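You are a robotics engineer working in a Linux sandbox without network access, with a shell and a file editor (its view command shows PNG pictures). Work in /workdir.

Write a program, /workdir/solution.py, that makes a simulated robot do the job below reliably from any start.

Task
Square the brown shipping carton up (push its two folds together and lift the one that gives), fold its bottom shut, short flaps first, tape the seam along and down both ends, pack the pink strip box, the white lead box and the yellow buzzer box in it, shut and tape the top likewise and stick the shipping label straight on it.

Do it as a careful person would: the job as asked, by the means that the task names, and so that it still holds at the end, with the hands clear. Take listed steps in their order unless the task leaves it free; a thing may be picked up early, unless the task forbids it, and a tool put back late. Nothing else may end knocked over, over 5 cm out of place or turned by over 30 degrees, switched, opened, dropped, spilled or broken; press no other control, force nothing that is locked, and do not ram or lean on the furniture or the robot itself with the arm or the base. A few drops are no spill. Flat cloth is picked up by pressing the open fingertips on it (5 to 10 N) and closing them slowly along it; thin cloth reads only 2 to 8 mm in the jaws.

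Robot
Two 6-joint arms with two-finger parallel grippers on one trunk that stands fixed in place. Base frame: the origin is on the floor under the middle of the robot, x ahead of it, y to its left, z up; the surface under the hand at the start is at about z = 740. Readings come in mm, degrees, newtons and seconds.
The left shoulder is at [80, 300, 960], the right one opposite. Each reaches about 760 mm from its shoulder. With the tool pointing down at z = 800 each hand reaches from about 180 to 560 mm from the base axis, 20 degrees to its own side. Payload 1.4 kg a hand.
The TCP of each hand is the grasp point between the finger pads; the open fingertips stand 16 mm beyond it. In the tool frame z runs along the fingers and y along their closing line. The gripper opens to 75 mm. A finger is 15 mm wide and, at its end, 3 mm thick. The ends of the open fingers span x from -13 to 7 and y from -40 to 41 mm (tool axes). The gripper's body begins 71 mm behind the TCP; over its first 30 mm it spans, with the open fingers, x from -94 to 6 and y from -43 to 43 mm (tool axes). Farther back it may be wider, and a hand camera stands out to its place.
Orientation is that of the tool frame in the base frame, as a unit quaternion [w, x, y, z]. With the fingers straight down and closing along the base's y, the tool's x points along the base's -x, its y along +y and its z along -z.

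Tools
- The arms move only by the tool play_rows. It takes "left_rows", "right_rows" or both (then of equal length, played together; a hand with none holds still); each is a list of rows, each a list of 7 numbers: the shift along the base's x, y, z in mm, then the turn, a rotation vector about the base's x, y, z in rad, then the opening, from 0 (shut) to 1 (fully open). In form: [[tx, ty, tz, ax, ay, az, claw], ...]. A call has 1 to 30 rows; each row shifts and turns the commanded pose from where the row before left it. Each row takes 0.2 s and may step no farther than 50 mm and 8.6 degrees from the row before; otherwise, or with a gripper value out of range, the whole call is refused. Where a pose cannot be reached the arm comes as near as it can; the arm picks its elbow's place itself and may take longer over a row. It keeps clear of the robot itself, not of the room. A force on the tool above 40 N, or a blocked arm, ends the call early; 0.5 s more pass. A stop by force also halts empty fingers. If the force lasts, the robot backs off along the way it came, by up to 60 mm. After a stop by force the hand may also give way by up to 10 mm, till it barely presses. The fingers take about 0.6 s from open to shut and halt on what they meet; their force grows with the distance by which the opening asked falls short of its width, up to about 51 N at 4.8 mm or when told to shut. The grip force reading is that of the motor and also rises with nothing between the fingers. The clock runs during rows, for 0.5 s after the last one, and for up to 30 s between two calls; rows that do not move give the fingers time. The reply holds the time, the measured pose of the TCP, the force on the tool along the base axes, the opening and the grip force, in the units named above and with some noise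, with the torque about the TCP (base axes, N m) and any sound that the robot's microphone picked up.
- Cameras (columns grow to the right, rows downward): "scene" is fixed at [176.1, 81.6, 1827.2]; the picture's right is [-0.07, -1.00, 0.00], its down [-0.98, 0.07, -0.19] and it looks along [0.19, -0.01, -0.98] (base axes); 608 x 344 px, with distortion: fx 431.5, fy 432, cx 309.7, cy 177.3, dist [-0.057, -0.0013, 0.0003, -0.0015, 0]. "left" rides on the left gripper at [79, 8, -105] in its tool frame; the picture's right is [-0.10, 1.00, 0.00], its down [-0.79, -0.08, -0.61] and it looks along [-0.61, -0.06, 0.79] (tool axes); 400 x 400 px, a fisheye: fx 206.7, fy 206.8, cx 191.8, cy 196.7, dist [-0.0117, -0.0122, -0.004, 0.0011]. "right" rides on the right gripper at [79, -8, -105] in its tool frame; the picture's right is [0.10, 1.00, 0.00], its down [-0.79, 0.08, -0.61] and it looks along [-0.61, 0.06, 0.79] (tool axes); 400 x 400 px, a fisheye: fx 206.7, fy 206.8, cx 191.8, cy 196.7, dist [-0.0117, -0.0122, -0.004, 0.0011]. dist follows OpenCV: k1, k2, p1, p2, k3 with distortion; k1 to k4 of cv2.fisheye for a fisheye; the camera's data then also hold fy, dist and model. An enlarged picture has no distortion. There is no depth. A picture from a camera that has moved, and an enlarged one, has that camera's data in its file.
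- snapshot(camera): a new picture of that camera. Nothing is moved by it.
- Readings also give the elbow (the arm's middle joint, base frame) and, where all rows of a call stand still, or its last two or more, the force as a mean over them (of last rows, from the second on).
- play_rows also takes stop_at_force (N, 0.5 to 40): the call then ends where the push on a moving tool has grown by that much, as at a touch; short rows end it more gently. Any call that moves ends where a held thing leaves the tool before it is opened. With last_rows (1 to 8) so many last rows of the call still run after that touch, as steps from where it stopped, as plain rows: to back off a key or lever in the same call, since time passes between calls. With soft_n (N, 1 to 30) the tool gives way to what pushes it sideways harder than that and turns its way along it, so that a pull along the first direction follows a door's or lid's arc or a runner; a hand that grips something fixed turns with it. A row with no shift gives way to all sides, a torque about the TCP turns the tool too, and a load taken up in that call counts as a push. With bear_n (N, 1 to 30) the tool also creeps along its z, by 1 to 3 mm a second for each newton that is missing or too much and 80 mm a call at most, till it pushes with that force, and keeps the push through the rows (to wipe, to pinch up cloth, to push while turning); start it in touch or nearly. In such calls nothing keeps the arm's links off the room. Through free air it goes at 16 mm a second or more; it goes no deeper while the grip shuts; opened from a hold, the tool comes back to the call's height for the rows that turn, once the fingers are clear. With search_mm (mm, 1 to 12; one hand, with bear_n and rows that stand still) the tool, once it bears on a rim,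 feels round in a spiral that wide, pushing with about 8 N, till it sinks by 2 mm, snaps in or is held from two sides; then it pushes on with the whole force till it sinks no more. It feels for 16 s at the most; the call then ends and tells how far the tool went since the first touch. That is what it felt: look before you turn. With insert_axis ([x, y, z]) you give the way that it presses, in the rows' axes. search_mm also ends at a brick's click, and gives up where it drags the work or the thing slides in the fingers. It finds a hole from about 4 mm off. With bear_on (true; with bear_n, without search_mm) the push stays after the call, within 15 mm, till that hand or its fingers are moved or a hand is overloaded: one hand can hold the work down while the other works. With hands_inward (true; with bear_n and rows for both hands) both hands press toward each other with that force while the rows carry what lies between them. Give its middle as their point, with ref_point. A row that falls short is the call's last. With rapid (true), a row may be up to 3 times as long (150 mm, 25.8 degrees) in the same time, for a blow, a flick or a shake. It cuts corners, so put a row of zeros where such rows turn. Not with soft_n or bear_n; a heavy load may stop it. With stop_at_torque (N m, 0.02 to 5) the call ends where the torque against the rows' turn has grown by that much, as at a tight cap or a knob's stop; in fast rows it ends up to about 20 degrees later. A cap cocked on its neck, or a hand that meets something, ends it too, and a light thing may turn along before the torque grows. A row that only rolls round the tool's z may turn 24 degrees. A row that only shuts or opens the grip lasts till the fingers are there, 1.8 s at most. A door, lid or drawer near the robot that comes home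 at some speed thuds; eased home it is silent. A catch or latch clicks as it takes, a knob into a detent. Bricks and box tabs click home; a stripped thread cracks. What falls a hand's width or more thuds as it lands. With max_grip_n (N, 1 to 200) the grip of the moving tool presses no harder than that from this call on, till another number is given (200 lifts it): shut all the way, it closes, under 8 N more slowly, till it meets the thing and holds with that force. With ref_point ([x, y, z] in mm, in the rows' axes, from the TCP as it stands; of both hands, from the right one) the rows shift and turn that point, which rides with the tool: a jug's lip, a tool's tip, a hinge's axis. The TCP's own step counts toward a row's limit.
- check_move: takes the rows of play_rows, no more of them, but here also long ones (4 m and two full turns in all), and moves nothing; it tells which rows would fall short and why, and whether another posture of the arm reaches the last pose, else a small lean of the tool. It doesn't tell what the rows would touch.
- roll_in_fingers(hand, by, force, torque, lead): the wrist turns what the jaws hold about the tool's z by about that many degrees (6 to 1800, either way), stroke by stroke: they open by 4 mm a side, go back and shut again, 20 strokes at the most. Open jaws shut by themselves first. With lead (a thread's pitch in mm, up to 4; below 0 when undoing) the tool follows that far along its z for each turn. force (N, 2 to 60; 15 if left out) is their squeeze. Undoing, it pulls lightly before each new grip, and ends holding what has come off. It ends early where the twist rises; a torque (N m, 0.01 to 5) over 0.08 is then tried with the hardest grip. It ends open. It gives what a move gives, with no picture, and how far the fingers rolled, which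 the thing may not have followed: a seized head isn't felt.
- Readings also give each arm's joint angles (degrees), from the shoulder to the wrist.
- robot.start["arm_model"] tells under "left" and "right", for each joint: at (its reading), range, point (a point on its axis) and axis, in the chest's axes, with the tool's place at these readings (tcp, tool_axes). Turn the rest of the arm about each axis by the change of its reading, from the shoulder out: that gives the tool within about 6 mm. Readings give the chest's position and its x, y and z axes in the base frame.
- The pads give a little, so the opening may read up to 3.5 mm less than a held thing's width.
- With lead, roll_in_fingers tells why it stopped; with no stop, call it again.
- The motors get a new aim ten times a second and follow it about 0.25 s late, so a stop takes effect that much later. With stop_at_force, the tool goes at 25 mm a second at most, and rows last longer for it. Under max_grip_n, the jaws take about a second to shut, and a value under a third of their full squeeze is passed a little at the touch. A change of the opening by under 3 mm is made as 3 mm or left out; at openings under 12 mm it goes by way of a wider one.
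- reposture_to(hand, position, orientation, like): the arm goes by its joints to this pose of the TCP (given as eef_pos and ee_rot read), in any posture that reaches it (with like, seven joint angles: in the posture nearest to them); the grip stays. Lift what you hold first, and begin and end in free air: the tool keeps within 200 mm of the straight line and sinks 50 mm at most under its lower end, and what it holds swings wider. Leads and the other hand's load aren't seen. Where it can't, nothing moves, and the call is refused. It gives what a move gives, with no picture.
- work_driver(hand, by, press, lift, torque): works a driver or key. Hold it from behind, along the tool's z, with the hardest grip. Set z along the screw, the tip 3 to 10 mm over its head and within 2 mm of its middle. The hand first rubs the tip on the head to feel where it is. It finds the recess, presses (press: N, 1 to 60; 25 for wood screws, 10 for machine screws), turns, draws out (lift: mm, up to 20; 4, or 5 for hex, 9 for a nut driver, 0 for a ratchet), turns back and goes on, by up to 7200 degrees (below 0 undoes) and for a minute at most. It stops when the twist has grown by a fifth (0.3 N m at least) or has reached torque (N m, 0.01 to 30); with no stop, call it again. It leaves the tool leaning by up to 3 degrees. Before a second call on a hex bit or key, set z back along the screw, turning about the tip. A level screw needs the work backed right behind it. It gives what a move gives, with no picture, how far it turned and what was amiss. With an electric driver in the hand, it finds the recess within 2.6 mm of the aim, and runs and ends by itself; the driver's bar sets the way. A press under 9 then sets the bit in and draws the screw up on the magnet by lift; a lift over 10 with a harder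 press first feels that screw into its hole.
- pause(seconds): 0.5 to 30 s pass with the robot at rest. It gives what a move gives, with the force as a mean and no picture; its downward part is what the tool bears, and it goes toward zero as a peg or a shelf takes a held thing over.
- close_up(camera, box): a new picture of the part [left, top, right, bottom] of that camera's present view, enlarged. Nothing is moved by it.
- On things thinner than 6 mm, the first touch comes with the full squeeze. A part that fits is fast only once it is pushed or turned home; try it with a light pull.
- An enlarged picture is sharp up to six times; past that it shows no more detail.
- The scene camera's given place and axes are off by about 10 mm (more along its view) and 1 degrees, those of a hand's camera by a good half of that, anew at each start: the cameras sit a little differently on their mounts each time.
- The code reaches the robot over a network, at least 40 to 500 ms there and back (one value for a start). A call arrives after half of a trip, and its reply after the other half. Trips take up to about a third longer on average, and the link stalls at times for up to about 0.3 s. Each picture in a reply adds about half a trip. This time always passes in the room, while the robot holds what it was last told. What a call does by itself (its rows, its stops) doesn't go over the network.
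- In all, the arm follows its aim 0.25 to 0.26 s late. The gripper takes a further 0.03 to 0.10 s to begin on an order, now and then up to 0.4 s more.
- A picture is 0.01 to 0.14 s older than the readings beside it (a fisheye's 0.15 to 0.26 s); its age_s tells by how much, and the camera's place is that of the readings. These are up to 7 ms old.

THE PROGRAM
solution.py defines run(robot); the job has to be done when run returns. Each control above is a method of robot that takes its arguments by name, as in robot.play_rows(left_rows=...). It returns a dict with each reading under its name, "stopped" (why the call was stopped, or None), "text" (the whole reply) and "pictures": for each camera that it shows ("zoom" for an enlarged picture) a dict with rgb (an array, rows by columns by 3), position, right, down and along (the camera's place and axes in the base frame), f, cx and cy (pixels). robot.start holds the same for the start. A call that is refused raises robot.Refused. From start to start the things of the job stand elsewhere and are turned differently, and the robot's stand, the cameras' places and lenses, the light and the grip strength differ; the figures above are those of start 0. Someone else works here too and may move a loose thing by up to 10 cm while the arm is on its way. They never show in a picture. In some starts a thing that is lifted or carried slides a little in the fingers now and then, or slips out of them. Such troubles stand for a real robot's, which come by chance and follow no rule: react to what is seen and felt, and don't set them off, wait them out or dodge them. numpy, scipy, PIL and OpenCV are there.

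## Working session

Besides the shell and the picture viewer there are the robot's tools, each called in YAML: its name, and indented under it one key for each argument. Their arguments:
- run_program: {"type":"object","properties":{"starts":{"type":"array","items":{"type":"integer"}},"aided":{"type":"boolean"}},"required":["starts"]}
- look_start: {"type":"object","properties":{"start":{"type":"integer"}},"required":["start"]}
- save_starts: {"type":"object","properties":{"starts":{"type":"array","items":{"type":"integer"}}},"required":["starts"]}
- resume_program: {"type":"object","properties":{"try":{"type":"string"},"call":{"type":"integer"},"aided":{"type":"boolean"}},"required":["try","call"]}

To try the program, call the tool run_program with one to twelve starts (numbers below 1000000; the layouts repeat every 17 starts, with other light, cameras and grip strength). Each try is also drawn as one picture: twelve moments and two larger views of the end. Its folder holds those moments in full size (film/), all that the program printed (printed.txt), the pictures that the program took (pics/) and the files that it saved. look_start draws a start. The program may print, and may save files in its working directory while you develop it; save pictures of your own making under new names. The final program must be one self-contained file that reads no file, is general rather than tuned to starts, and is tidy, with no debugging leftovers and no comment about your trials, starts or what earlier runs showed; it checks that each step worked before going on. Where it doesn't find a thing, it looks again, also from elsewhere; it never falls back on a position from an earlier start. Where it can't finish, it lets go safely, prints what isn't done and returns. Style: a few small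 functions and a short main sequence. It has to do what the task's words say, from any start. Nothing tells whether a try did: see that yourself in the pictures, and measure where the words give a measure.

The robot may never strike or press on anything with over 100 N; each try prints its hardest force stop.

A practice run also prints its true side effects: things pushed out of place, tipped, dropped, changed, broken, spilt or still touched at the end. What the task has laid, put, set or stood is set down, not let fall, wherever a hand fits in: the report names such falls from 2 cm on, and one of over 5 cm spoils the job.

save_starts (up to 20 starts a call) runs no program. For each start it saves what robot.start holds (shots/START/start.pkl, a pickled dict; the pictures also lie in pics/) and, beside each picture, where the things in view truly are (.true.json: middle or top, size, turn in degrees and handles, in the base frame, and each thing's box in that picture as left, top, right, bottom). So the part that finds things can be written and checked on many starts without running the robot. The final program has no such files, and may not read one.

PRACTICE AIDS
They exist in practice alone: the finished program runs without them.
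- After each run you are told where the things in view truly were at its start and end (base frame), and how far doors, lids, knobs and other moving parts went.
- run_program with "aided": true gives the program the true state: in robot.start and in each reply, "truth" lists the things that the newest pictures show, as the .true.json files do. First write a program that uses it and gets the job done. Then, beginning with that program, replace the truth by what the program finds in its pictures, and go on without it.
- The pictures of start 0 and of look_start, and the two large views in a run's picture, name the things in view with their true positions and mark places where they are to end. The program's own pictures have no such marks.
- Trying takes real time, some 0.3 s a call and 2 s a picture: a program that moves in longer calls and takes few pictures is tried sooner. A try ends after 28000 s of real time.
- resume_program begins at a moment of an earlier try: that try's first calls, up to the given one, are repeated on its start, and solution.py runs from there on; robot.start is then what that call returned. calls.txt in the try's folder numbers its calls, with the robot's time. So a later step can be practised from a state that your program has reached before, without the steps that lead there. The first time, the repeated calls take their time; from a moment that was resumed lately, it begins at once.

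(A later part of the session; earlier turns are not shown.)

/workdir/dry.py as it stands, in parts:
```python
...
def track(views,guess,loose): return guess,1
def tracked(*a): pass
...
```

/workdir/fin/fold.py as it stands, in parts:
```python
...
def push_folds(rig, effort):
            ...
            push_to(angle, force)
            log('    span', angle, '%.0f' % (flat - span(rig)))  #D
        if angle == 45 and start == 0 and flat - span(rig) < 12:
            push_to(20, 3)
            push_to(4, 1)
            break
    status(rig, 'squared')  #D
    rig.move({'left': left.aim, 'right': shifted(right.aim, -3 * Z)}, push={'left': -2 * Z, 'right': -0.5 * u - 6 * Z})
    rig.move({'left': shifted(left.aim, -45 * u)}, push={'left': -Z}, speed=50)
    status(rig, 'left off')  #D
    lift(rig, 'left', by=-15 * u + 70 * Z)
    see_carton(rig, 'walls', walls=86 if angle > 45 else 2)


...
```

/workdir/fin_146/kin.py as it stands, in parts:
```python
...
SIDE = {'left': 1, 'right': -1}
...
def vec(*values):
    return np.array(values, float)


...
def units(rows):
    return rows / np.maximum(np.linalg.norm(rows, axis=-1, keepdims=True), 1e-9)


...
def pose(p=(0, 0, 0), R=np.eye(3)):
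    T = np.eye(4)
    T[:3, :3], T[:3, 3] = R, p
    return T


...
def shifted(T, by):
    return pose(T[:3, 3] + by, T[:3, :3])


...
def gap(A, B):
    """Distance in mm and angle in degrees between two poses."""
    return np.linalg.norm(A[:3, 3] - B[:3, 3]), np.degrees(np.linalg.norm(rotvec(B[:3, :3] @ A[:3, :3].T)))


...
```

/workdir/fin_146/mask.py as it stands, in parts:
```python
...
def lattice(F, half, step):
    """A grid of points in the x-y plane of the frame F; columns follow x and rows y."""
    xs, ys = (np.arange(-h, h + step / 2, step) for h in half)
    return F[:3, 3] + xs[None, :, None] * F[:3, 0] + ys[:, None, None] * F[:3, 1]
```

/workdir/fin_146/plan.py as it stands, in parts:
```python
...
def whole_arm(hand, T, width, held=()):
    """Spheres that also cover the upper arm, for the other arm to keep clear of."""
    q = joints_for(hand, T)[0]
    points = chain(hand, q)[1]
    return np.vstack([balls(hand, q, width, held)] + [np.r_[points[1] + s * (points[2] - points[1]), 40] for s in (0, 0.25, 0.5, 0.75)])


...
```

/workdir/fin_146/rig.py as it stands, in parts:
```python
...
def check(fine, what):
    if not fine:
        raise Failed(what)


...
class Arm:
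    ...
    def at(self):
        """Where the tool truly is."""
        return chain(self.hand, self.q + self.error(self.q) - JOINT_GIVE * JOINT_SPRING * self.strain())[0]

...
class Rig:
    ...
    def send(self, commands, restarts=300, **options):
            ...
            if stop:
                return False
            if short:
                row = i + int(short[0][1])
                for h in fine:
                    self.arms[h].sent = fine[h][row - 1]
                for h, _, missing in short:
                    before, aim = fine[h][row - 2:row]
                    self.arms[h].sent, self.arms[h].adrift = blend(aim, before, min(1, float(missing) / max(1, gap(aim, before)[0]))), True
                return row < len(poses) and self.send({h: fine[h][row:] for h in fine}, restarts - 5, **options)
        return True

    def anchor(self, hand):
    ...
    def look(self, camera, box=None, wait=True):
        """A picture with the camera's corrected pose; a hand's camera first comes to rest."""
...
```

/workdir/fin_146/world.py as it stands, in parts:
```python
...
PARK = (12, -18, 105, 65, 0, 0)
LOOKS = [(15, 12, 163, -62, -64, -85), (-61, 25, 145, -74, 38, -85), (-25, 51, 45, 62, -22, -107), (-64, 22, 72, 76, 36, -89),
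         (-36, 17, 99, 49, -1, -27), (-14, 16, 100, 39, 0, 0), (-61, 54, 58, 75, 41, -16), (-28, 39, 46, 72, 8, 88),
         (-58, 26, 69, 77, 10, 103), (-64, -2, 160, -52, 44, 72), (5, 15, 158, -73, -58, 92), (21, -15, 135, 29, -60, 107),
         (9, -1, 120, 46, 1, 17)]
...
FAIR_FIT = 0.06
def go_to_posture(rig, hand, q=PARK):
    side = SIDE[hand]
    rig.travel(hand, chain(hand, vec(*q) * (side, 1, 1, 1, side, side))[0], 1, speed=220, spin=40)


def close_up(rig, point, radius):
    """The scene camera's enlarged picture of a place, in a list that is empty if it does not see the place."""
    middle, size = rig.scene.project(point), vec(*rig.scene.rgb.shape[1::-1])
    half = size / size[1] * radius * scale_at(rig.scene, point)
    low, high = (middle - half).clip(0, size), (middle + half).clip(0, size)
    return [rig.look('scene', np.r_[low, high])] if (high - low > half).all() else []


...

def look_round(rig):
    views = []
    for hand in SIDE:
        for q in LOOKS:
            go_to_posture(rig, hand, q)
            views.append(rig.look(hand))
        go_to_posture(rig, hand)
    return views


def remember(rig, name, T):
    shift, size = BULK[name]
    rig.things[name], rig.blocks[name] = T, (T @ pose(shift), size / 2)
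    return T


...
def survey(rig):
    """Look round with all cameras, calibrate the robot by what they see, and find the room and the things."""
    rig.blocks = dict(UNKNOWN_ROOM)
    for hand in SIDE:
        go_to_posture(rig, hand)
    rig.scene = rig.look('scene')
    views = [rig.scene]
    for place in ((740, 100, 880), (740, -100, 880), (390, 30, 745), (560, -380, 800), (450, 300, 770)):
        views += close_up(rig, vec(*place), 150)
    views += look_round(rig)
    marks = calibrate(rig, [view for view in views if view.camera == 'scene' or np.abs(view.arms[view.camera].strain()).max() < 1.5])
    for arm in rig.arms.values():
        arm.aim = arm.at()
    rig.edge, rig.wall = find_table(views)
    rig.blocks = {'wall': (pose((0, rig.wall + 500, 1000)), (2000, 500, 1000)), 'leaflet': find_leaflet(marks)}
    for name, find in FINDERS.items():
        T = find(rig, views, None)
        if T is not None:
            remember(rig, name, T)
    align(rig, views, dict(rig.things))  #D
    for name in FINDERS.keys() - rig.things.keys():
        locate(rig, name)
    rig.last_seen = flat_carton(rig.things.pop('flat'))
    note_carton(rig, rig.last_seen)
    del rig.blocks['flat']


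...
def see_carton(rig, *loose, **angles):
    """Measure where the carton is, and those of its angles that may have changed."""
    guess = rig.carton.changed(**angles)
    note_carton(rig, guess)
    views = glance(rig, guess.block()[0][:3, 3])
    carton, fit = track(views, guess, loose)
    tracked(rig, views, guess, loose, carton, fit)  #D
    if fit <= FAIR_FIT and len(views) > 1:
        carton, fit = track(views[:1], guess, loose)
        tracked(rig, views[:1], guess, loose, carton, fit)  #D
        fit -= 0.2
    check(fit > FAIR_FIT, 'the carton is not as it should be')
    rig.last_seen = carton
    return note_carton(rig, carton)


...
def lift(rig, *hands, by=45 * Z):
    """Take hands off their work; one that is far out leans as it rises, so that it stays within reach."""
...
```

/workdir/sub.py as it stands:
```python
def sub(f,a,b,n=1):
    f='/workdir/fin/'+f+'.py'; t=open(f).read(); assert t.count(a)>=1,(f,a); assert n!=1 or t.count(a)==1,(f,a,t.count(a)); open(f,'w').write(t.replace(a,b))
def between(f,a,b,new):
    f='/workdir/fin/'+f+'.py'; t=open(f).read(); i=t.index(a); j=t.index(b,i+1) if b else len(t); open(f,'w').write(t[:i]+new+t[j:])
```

View /workdir/pics/m.png

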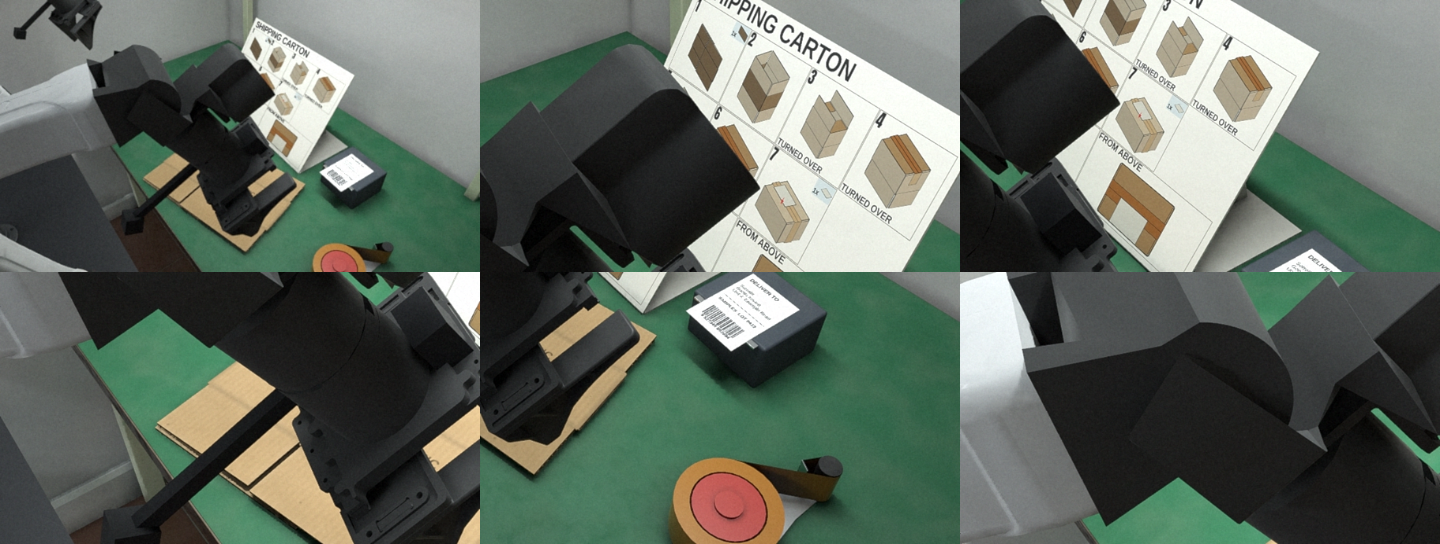

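```bash
cd /workdir; cat > solution.py <<'E'
def run(robot):
    for rows in ([[-3,8,0,0,0,0,0]]*5, [[0,0,10,0,0,0,0]]*5, [[8,3,0,0,0,0,0]]*5, [[3,-8,0,0,0,0,0]]*3,[[0,8,0,0,0,0,0]]*5):
        r=robot.check_move(left_rows=rows); print(rows[0], r['text'][:500].replace('\n',' | '))
E
sed -n '/^def ease/,/^def choose/p' fin/world.py; cat fin/plan.py | sed -n '1,75p'; sed -n '/^def joints_for/,/^def /p' fin/kin.py; sed -n '1,17p' fin/world.py
```

```text
def ease(rig, hand, poses, blocks, width=30, held=()):
    """The least of the degrees that the joints keep from their ends and of the millimetres that the hand keeps from blocks."""
    least = np.inf
    for T in poses:
        least = min(least, rig.arms[hand].comfort(T))
        if least > -5:
            spheres = balls(hand, joints_for(hand, T)[0], width, held)
            least = min(least, clearance(spheres, blocks[1:]) + 6, clearance(spheres[4:], blocks[:1]) + 6)
    return least


def choose(options, cost, worth, enough=10):
from kin import *

TABLE = 740.0
FIXED = [(pose((0, 0, TABLE - 200)), (2000, 2000, 200)), (pose((0, 0, 672)), (182, 480, 200)),
         (pose((60, 300, 900)), (62, 62, 85)), (pose((60, -300, 900)), (62, 62, 85)), (pose((-40, 0, 1300)), (40, 70, 500))]


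def balls(hand, q, width, held=()):
    """Spheres (x, y, z, radius) that cover the hand, the forearm and what the hand holds."""
    T, points, _ = chain(hand, q)
    finger = [(-3, 2, 9, 8), (-7, 6, -12, 13), (-10, 12, -38, 17), (-38, 10, -45, 15), (-10, 24, -72, 20), (-72, 16, -72, 20)]
    own = [(x, s * (y + width / 2), z, r) for x, y, z, r in finger for s in (1, -1)]
    own += [(x, y, -86, 21) for x in (-9, -44, -79) for y in (-28, 28)]
    own += [(79, 8 * SIDE[hand], -105, 22), (38, 0, -118, 14), (-44, 0, -130, 38), (-85, 0, -125, 26)]
    own = np.array(own + list(held), float)
    own[:, :3] = apply(T, own[:, :3])
    arm = [np.r_[points[4], 40]] + [np.r_[points[3] + s * (points[2] - points[3]), 40] for s in (0, 0.25, 0.5, 0.75, 1)]
    return np.vstack([own, arm])


def whole_arm(hand, T, width, held=()):
    """Spheres that also cover the upper arm, for the other arm to keep clear of."""
    q = joints_for(hand, T)[0]
    points = chain(hand, q)[1]
    return np.vstack([balls(hand, q, width, held)] + [np.r_[points[1] + s * (points[2] - points[1]), 40] for s in (0, 0.25, 0.5, 0.75)])


def clearance(spheres, blocks, others=None):
    """Least distance of spheres from blocks (pose, half sizes) and from other spheres."""
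    least = np.inf
    for T, half in blocks:
        d = np.abs((spheres[:, :3] - T[:3, 3]) @ T[:3, :3]) - half
        least = min(least, (np.linalg.norm(d.clip(0), axis=1) + d.max(1).clip(None, 0) - spheres[:, 3]).min())
    if others is not None:
        apart = np.linalg.norm(spheres[:, None, :3] - others[:, :3], axis=2) - spheres[:, 3:] - others[:, 3]
        least = min(least, apart.min() - 10)
    return least


def plan_path(start, goal, shape, room, want=22.0):
    """Joint angles from start to goal that keep shape(q) clear by room(spheres), with as few bends as needed."""
    ends = [(shape(q), room(shape(q))) for q in (start, goal)]

    def steps(a, b):
        return np.linspace(a, b, int(np.abs(b - a).max() / 3) + 2)[1:]

    def slack(way, floor):
        least = 0.0
        for q in way[np.argsort(np.arange(len(way)) * 0.618 % 1)]:
            s = shape(q)
            need = min([want] + [free - 2 + 0.12 * np.abs(s - end).max() for end, free in ends])
            least = min(least, room(s) - need)
            if least <= floor:
                break
        return least
    random = np.random.default_rng(0)
    high = vec((start[0] + goal[0]) / 2, -5, 80, 50, 0, (start[5] + goal[5]) / 2)
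    best, score = None, -np.inf
    for k in range(500):
        shares = [(), (0.5,), (0.15, 0.85)][min(k, 1 + k % 2)]
        lift, wide = random.uniform(0, min(1, 0.15 + k / 60)), min(35, 4 + k / 6)
        vias = [start + s * (goal - start) for s in shares]
        vias = [np.clip(q + lift * (high - q) + random.normal(0, wide, 6) * (1, .6, .8, 1, 1, 1), JOINT_LOW + 6, JOINT_HIGH - 6) for q in vias]
        corners = [start] + vias + [goal]
        way = np.vstack([steps(a, b) for a, b in zip(corners, corners[1:])])
        free = slack(way, score)
        if free > score:
            best, score = way, free
        if score >= 0:
            break
    return best, score
def joints_for(hand, T):
    """Joint angles (degrees) of a tool pose, and how many degrees they keep from their ends."""
    R = T[:3, :3]
    wrist = apply(T, WRIST_IN_TOOL) - arm_base(hand)
    slew = np.arctan2(wrist[1], wrist[0])
    out, across = vec(np.cos(slew), np.sin(slew), 0), vec(-np.sin(slew), np.cos(slew), 0)
    swing = np.arcsin(np.clip(R[:, 2] @ across, -1, 1))
    pitch = np.arctan2(R[:, 2] @ out, R[2, 2]) % (2 * np.pi)
    r, z = wrist @ out - 20 - WRIST_LINK * np.sin(pitch), wrist[2] - WRIST_LINK * np.cos(pitch)
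    c = (r * r + z * z - UPPER_ARM ** 2 - FOREARM ** 2) / (2 * UPPER_ARM * FOREARM)
    bend = np.arccos(np.clip(c, -1, 1))
    shoulder = np.arctan2(r, z) - np.arctan2(FOREARM * np.sin(bend), UPPER_ARM + FOREARM * np.cos(bend))
    elbow = bend + FOREARM_BEND
    hinge = -np.cos(pitch) * out + np.sin(pitch) * Z
    roll = np.arctan2(hinge @ R[:, 1], -hinge @ R[:, 0])
    q = np.degrees([slew, shoulder, elbow, pitch - shoulder - elbow, swing, roll])
    return q, min((q - JOINT_LOW).min(), (JOINT_HIGH - q).min()) - 100 * max(0.0, c - 1)


def read_pose(reply, hand):
from hands import *
from cal import *
from track import *

PARK = (12, -18, 105, 65, 0, 0)
LOOKS = [(15, 12, 163, -62, -64, -85), (-61, 25, 145, -74, 38, -85), (-25, 51, 45, 62, -22, -107), (-64, 22, 72, 76, 36, -89),
         (-36, 17, 99, 49, -1, -27), (-14, 16, 100, 39, 0, 0), (-61, 54, 58, 75, 41, -16), (-28, 39, 46, 72, 8, 88),
         (-58, 26, 69, 77, 10, 103), (-64, -2, 160, -52, 44, 72), (5, 15, 158, -73, -58, 92), (21, -15, 135, 29, -60, 107),
         (9, -1, 120, 46, 1, 17)]
UNKNOWN_ROOM = {'things': (pose((0, 0, TABLE)), (2000, 2000, 78)), 'wall': (pose((0, 990, 1000)), (2000, 500, 1000)),
                'leaflet': (pose((510, 0, TABLE), turn(Y, 30)) @ pose((200, 0, 150)), (200, 420, 170))}
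BULK = {'flat': ((0, 0, 0), FLAT), 'gun': ((0, 0, 0), vec(307, 125, 58)), 'label': ((13, 0, -38), vec(142, 118, 78)),
        **{name: ((0, 0, 0), size) for name, size in BOXES.items()}}
NONE = np.zeros(3)
FAIR_FIT = 0.06
```

resume_program:
  try: "151_start3026"
  call: 183
  aided: true

```text
start 3026: the program ran to its end; ended at 217 s after 5 calls; force stops 0; side effects: ship carton right is still touched; ship carton back is still touched; ship carton left is still touched; picture: runs/152_start3026/film.png
truly, at the start (base frame, mm): brown shipping carton middle [392.0, 86.0, 742.0], turned -87.0 degrees; pink strip box middle [420.0, 270.0, 758.0], turned 171.0 degrees; brown shipping carton inside top [348.0, 84.0, 818.0], turned -87.0 degrees; white lead box middle [317.0, 406.0, 759.0], turned -175.0 degrees; yellow buzzer box middle [477.0, 471.0, 757.0], turned 65.0 degrees; shipping label middle [613.0, -229.0, 815.0], turned -101.0 degrees; brown shipping carton back bottom flap middle [311.0, -68.0, 751.0], turned to 0.0 degrees (shut 90.0, open 0.0); brown shipping carton back wall middle [400.0, -64.0, 751.0], turned to 178.0 degrees (shut 90.0, open 0.0); brown shipping carton front bottom flap middle [303.0, 81.0, 742.0], turned to 0.0 degrees (shut 90.0, open 0.0); brown shipping carton left bottom flap middle [306.0, 117.0, 748.0], turned to 0.0 degrees (shut 90.0, open 0.0); brown shipping carton left wall middle [390.0, 121.0, 748.0], turned to 2.0 degrees (shut 90.0, open 0.0); brown shipping carton back top flap middle [489.0, -59.0, 751.0], turned to 0.0 degrees (shut 90.0, open 0.0); brown shipping carton front top flap middle [481.0, 91.0, 742.0], turned to 0.0 degrees (shut 90.0, open 0.0); brown shipping carton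 left top flap middle [475.0, 126.0, 748.0], turned to 0.0 degrees (shut 90.0, open 0.0)
truly, at the end (base frame, mm): brown shipping carton middle [370.0, 102.0, 743.0], turned -73.0 degrees; pink strip box middle [464.0, 359.0, 758.0], turned -177.0 degrees; brown shipping carton inside top [327.0, 88.0, 820.0], turned -73.0 degrees; white lead box middle [317.0, 406.0, 759.0], turned -175.0 degrees; yellow buzzer box middle [477.0, 471.0, 757.0], turned 65.0 degrees; shipping label middle [613.0, -229.0, 815.0], turned -101.0 degrees; brown shipping carton left bottom flap middle [257.0, 182.0, 821.0], turned to 0.0 degrees (shut 90.0, open 0.0); brown shipping carton left wall middle [339.0, 206.0, 821.0], turned to 88.5 degrees (shut 90.0, open 0.0); brown shipping carton right wall middle [402.0, -8.0, 819.0], turned to 88.5 degrees (shut 90.0, open 0.0); brown shipping carton right bottom flap middle [321.0, -32.0, 818.0], turned to 0.0 degrees (shut 90.0, open 0.0); brown shipping carton front bottom flap middle [285.0, 76.0, 743.0], turned to 0.2 degrees (shut 90.0, open 0.0); brown shipping carton back wall middle [371.0, 97.0, 896.0], turned to 91.5 degrees (shut 90.0, open 0.0); brown shipping carton back bottom flap middle [286.0, 71.0, 896.0], turned to 0.0 degrees (shut 90.0, open 0.0); brown shipping carton right top flap middle [484.0, 16.0, 818.0], turned to 0.0 degrees (shut 90.0, open 0.0); brown shipping carton left top flap middle [420.0, 230.0, 821.0], turned to 0.0 degrees (shut 90.0, open 0.0); brown shipping carton back top flap middle [456.0, 122.0, 896.0], turned to 0.0 degrees (shut 90.0, open 0.0)
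truly, parts that move: brown shipping carton back bottom flap turns from 90 (shut) to 0 (open) degrees: 0 at the start, 0 to 0 on the way, 0 at the end; brown shipping carton back wall turns from 90 (shut) to 0 (open) degrees: 178 at the start, 90.6 to 178 on the way, 91.5 at the end; brown shipping carton front bottom flap turns from 90 (shut) to 0 (open) degrees: 0 at the start, 0 to 0.2 on the way, 0.2 at the end; brown shipping carton left bottom flap turns from 90 (shut) to 0 (open) degrees: 0 at the start, 0 to 0 on the way, 0 at the end; brown shipping carton left wall turns from 90 (shut) to 0 (open) degrees: 2 at the start, 2 to 89.4 on the way, 88.5 at the end; brown shipping carton back top flap turns from 90 (shut) to 0 (open) degrees: 0 at the start, 0 to 0 on the way, 0 at the end; brown shipping carton front top flap turns from 90 (shut) to 0 (open) degrees: 0 at the start, 0 to 0.1 on the way, 0.1 at the end; brown shipping carton left top flap turns from 90 (shut) to 0 (open) degrees: 0 at the start, 0 to 0 on the way, 0 at the end
[-3, 8, 0, 0, 0, 0, 0] left hand would fall short: row 1, 2, 3, 4, 5 (row 1: the arm would meet the robot's body; short by 4.0 mm and 0.0 degrees; no clear posture reaches the last pose from here; it does with the tool turned by [-5.0, 12.0, -8.0] degrees about the base axes)
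[0, 0, 10, 0, 0, 0, 0] every row is in reach
[8, 3, 0, 0, 0, 0, 0] every row is in reach
[3, -8, 0, 0, 0, 0, 0] every row is in reach
[0, 8, 0, 0, 0, 0, 0] every row is in reach
```

```bash
cd /workdir; sed -n '/^def let_go/,/^def /p' fin/handle.py; sed -n '/^def solid/,/^def ease/p;/^def lift/,/^def arrived/p;/^def go_to_posture/,/^def glance/p' fin/world.py; sed -n '/def rest_here/,/def /p;/def row/,/def /p;/def look/,/def /p' fin/rig.py; for s in 143 3506; do grep -B4 -A3 "STOP  \[('left'" runs/151_start$s/log.txt | cut -c1-140; done; grep -h "^site" runs/151*/log.txt | head -0; for d in runs/151* runs/145*; do grep -m1 "^site" $d/log.txt; done | sort | uniq -c
```

```text
def let_go(rig):
    """Put back what the hands carry, open them and draw them back."""
    for hand, arm in rig.arms.items():
        if arm.load in HANDLING and arm.width < arm.least_width:
            T = arm.at() @ inv(arm.hold)
            remember(rig, arm.load, pose((*T[:2, 3], rig.things[arm.load][2, 3]), turn(Z, azimuth_of(T[:3, 0]))))
            arm.carry(None)
        arm.least_width, arm.trim = 0.0, np.zeros(6)
    for hand, arm in sorted(rig.arms.items(), key=lambda item: item[1].load is not None):
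        with suppress(*rig.mishaps):
            rig.move({hand: arm.at()}, push={hand: NONE})
            if arm.load is None:
                rig.grip({hand: max(arm.claw, 0.25)}, max_grip_n=200)
            lift(rig, hand, by=40 * Z - 50 * arm.aim[:3, 2])
        with suppress(*rig.mishaps):
            if arm.load in HANDLING:
                put(rig, arm.load, rig.things[arm.load])
            if arm.load is None:
                arm.carry(None)
                go_to_posture(rig, hand)


def packing_grip(rig, name, B):
def go_to_posture(rig, hand, q=PARK):
    side = SIDE[hand]
    rig.travel(hand, chain(hand, vec(*q) * (side, 1, 1, 1, side, side))[0], 1, speed=220, spin=40)


def close_up(rig, point, radius):
    """The scene camera's enlarged picture of a place, in a list that is empty if it does not see the place."""
    middle, size = rig.scene.project(point), vec(*rig.scene.rgb.shape[1::-1])
    half = size / size[1] * radius * scale_at(rig.scene, point)
    low, high = (middle - half).clip(0, size), (middle + half).clip(0, size)
    return [rig.look('scene', np.r_[low, high])] if (high - low > half).all() else []


def glance(rig, point, radius=190):
def solid(rig, *skip):
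    return FIXED + [block for name, block in rig.blocks.items() if name not in skip]


def ease(rig, hand, poses, blocks, width=30, held=()):
def lift(rig, *hands, by=45 * Z):
    """Take hands off their work; one that is far out leans as it rises, so that it stays within reach."""
    def raised(arm, lean):
        T = shifted(arm.aim, by)
        return about(T[:3, 3], np.cross(T[:3, 3] - arm_base(arm.hand), Z), lean * by[2]) @ T
    leans = {hand: choose((0, 0.07, 0.14, 0.2), lambda lean: 15 * lean, lambda lean: rig.arms[hand].comfort(raised(rig.arms[hand], lean)), 5)[0] for hand in hands}
    rig.relax(*hands)
    rig.move({hand: raised(rig.arms[hand], leans[hand]) for hand in hands}, push=dict.fromkeys(hands, NONE))


def arrived(rig, hand):
    def rest_here(self, reply):
        """At the start and after a stop, the commanded pose is the measured one."""
        self.sent = read_pose(reply, self.hand)
        self.push, self.lead, self.trim = np.zeros(3), np.zeros(6), np.zeros(6)
        self.aim = self.at()

    def read(self, reply):
    def row(self, T):
        step = np.r_[T[:3, 3] - self.sent[:3, 3], rotvec(T[:3, :3] @ self.sent[:3, :3].T), self.claw]
        self.sent, self.least_width = T, 0.0 if self.claw else self.least_width
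        return step.tolist()


class Rig:
    def __init__(self, robot):
    def look(self, camera, box=None, wait=True):
        """A picture with the camera's corrected pose; a hand's camera first comes to rest."""
        if wait and self.moved and camera in self.arms:
            self.take(self.robot.pause(seconds=0.5))
            self.moved = False
        if box is None:
            reply = self.robot.snapshot(camera=camera)
        else:
            reply = self.robot.close_up(camera=camera, box=[int(b) for b in box])
        view = View(reply['pictures'][camera if box is None else 'zoom'])
        view.camera, view.given = camera, view.T
        view.arms = {h: copy.copy(arm) for h, arm in self.arms.items()}
        view.truth, view.time = reply.get('truth'), self.reply['time']  #D
        self.correct(view)
        return view

    def correct(self, view):
   drawn t244 r at [ 324.5 -169.6  769.8] err [1.6 0.7 3. ] 0.9deg F [-1.1  0.1  7.9] w 0.0
   #14 t247 slr [287.5 -76.3 748. ] yaw 7.7 tip 0 w=3 n=0 f=0 l=0 r=0 fit 0.36 | off [-0.5 -0.4] -0.2  tip 0
lean 10
   #15 t254 slr [287.3 -76.4 747.5] yaw 7.8 tip 0 w=3 n=0 f=0 l=0 r=0 fit 0.38 | off [-0.8 -0.6] -0.2  tip 0
STOP  [('left', '6', '3.0')] []
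STOP  [('left', '1', '7.0')] []
   down 2.5 t262 r at [ 334.7 -283.9  760.2] err [-1.  -0.6  3. ] 0.7deg F [-2.5 -0.8  8.9] w 12.0
   skim t263 r at [ 334.  -283.8  760.2] err [-1.6 -0.5  0.5] 0.6deg F [ 0.7 -0.7  3.4] w 12.0
STOP  [('left', '1', '6.0')] []
STOP  [('left', '1', '7.0')] []
   touch t267 l at [271.8 133.6 755.5] err [-9.4 -0.3  0.4] 1.7deg F [-1.2  2.1  6.8] w 0.0
   touch t267 r at [ 326.8 -259.8  760.4] err [-5.6 -0.4  0.7] 0.7deg F [ 3.1 -6.5 -1.1] w 11.8
    span 1 -3
--
    span 70 70
    span 86 101
   squared t279 l at [271.9 133.4 755.5] err [-9.3 -0.5  0.4] 1.7deg F [-1.4  1.6  6. ] w 0.0
   squared t279 r at [ 306.7 -116.4  908.4] err [-6.5  3.1  1.1] 2.1deg F [ 4.4 -3.3  0.5] w 12.0
STOP  [('left', '1', '8.0')] []
STOP  [('left', '1', '17.0')] []
STOP  [('left', '1', '24.0')] []
STOP  [('left', '1', '32.0')] []
STOP  [('left', '1', '40.0')] []
   left off t285 l at [271.9 134.3 755.4] err [ -3.1 -44.2   0.3] 1.7deg F [ 0.8 -1.1  2.5] w 0.0
   left off t285 r at [ 306.3 -120.1  901.4] err [-6.9 -0.6 -2.9] 1.7deg F [-0.2 -1.5  7.4] w 12.4
   #16 t288 sr [279.7   7.6 818.9] yaw 5.8 tip 0 w=88 n=0 f=0 l=0 r=0 fit 0.48 | off [ 0.7 -0.9] 0.2  tip 0
    span 70 66
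    span 86 97
   squared t332 l at [278.1 135.  753.2] err [-7.3 -0.6 -1.9] 1.3deg F [-1.7  2.3  7.4] w 0.0
   squared t332 r at [ 310.1 -114.1  906.4] err [-5.   4.  -0.9] 2.1deg F [ 4.4 -2.5 -0.3] w 11.9
STOP  [('left', '2', '3.0')] []
STOP  [('left', '1', '10.0')] []
STOP  [('left', '1', '13.0')] []
STOP  [('left', '1', '20.0')] []
STOP  [('left', '1', '28.0')] []
STOP  [('left', '1', '35.0')] []
   left off t338 l at [279.5 137.8 752.9] err [ -0.1 -42.4  -2.2] 1.1deg F [ 0.5 -1.6  0.4] w 0.0
   left off t338 r at [ 309.  -116.9  901.3] err [-6.1  1.2 -3. ] 1.4deg F [ 1.7 -1.2  8.1] w 12.4
   #13 t341 sr [280.8  11.1 818.8] yaw 4.4 tip 0 w=86 n=0 f=0 l=0 r=0 fit 0.39 | off [ 1.8 -0.8] 0.4  tip 0
      2 site (-30, 0, 7) worth 9
      1 site (-40, -60, 0) worth 9
      1 site (-60, -40, 0) worth 10
      2 site (-60, -40, 0) worth 9
      1 site (-60, 0, 0) worth 2
     10 site (0, -20, 7) worth 10
      3 site (0, 20, 14) worth 8
      2 site (10, -20, 7) worth 10
```

```bash
cd /workdir; python3 - <<'E'
from sub import *
between('world','def look_round','def remember','''def in_plain_sight(rig, place):
    """The share of a place's surroundings that the arms do not hide from the scene camera."""
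    eye = rig.scene.T[:3, 3]
    sights = units(lattice(pose(place), (110, 110), 44).reshape(-1, 3) - eye)
    spheres = np.vstack([whole_arm(hand, arm.aim, arm.width) for hand, arm in rig.arms.items()])
    return (np.linalg.norm(np.cross(spheres[:, None, :3] - eye, sights), axis=2) > spheres[:, 3:] + 15).all(0).mean()


def look_round(rig):
    """Pictures by both hands from many postures, and by the scene camera whenever the arms uncover more of a place."""
    views, seen = [], dict.fromkeys(SIGHTS, -1.0)
    for hand in SIDE:
        for q in [PARK] + LOOKS:
            go_to_posture(rig, hand, q)
            views += [rig.look(hand)] if q != PARK else []
            for place in SIGHTS:
                share = in_plain_sight(rig, vec(*place))
                if share > seen[place] + 0.3:
                    seen[place] = share
                    views += close_up(rig, vec(*place), 150)
        go_to_posture(rig, hand)
    return views


''')
sub('world','''    views = [rig.scene]
    for place in ((740, 100, 880), (740, -100, 880), (390, 30, 745), (560, -380, 800), (450, 300, 770)):
        views += close_up(rig, vec(*place), 150)
    views += look_round(rig)
''','''    views = [rig.scene] + look_round(rig)
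''')
sub('world',"UNKNOWN_ROOM = {","SIGHTS = [(740, 100, 880), (740, -100, 880), (390, 30, 745), (560, -380, 800), (450, 300, 770)]\nUNKNOWN_ROOM = {")
between('world','    if fit <= FAIR_FIT and len(views) > 1:',"    rig.last_seen = carton",'''    if (gap(carton.S, guess.S) < vec(8, 3)).all():
        fit += 0.2
    if fit <= FAIR_FIT and len(views) > 1:
        carton, fit = track(views[:1], guess, loose)
        tracked(rig, views[:1], guess, loose, carton, fit)  #D
        fit -= 0.2
    check(fit > FAIR_FIT, 'the carton is not as it should be')
''')
sub('rig','''max(1, gap(aim, before)[0]))), True
''','''max(1, gap(aim, before)[0]))), True
                    if row == len(poses) and float(missing) > 12:
                        self.arms[h].aim = self.arms[h].at()
''')
sub('fold',"shifted(left.aim, -45 * u)}","shifted(left.aim, 18 * F[:3, 1] - 45 * u)}")
sub('fold',"lift(rig, 'left', by=-15 * u + 70 * Z)","lift(rig, 'left', by=6 * F[:3, 1] - 15 * u + 70 * Z)")
E
sed -n '/^def lattice/,/^def /p' fin/*.py; head -12 fz.py; grep -n "def outline_score" -A9 fin/see.py; grep -n "^def best_views" -A7 fin/see.py; grep -n "^def overhead" -A9 fin/see.py; sed -n '/^def open_part/,/^def /p' fin/mask.py; sed -n '/^def tape_contrast/,/^def /p' fin/things.py
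```

```text
def lattice(F, half, step):
    """A grid of points in the x-y plane of the frame F; columns follow x and rows y."""
    xs, ys = (np.arange(-h, h + step / 2, step) for h in half)
    return F[:3, 3] + xs[None, :, None] * F[:3, 0] + ys[:, None, None] * F[:3, 1]
from kin import *

TABLE = 740.0
FIXED = [(pose((0, 0, TABLE - 200)), (2000, 2000, 200)), (pose((0, 0, 672)), (182, 480, 200)),
         (pose((60, 300, 900)), (62, 62, 85)), (pose((60, -300, 900)), (62, 62, 85)), (pose((-40, 0, 1300)), (40, 70, 500))]


def balls(hand, q, width, held=()):
import os,sys,json,glob
os.environ['MODS']='kin cam plan rig mask cal see things carton hands track world handle fold job'; exec(open('/workdir/L.py').read())
from PIL import Image
def raw(run,n):
    f=glob.glob('/workdir/runs/%s/pics/%03d_*.png'%(run,n))[0]; p=json.load(open(f[:-3]+'json')); p['rgb']=np.array(Image.open(f).convert('RGB'))
    v=View(p); v.camera='scene'; v.arms={}; return v
if __name__=='__main__':
  for run,ns,g in (('141_start1000',(445,459,509,514),(390,-80,45)),('141_start1001',(449,463,469,512,517),(390,-80,45))):
    for n in ns:
        v=raw(run,n); best=None
        for sw in (0,45):
            c,fit=track([v],Carton(seam_frame(g[0],g[1],BOTTOM_UP,sw),near=46,far=46,left=89,right=89),('near','far','left','right','walls'))
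96:def outline_score(views, weights, near, others):
97-    """A function that tells how much evidence (in square mm) the silhouette of convex parts covers, besides that of other things."""
98-    proofs = [(view, evidence(view, weights) * (1 - painted(view, others)) * np.float32(trust(view, near) / scale_at(view, near) ** 2)) for view in views]
99-
100-    def score(parts):
101-        shapes = [silhouette(view, parts) for view, _ in proofs]
102-        return sum(float((proof[window] * mask).sum()) for (_, proof), (window, mask) in zip(proofs, shapes))
103-    return score
104-
105-
120:def best_views(views, point, count=6):
121-    def worth(view):
122-        colours(view)
123-        return trust(view, point) * resample(view, view.free, lattice(pose(point), (50, 50), 25)).mean() ** 2 * unit(view.T[:3, 3] - point)[2]
124-    return [view for view in sorted(views, key=worth, reverse=True)[:count] if worth(view) > 0]
125-
126-
127-def fit_outline(views, T, parts, weights, steps=(10, 10, 6), others=()):
39:def overhead(views, weights, grid):
40-    """The mean evidence of the views on a level grid; 0 where none of them sees it."""
41-    total, share = 0, 0.01
42-    for view in views:
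43-        weight = trust(view, grid) * units(view.T[:3, 3] - grid)[..., 2].clip(0) ** 2
44-        total = total + weight * resample(view, evidence(view, weights), grid)
45-        share = share + weight * resample(view, view.free, grid)
46-    return (total / share).astype(np.float32)
47-
48-
def open_part(view):
    """The part of a picture that the robot's own arms leave free."""
    hulls = {hand: arm_hulls(arm) for hand, arm in view.arms.items()}
    mask = painted(view, [corners for hand, (near, far) in hulls.items() for corners in near + far * (hand != view.camera)])
    if view.model == 'fisheye':
        rows, columns = np.indices(mask.shape)
        mask[(np.hypot(columns - view.c[0], rows - view.c[1]) > view.f[0]) | (rows > 330)] = 1
    return 1 - cv2.dilate(mask, np.ones((5, 5), np.uint8))


def resample(view, image, points, outside=0):
def tape_contrast(view, F, half):
    """Along a face of the carton, how much more orange or shiny its middle is than its sides; nan where it is not seen."""
    colours(view)
    grid = lattice(F, (half, 48), 4)
    seen = resample(view, view.free, grid) * (units(view.T[:3, 3] - grid) @ F[:3, 2] > 0.3)
    logs = 100 * np.log(resample(view, cv2.GaussianBlur(view.rgb.astype(np.float32), (0, 0), 1), grid) + 2)
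    more = np.median(logs[9:16], 0) - np.median(np.r_[logs[:4], logs[-4:]], 0)
    return np.where(seen.min(0) > 0.9, np.maximum(np.abs(more[:, 0] - more[:, 2]), more.mean(1) - 3), np.nan)


def bare_lengths(views, S):
```

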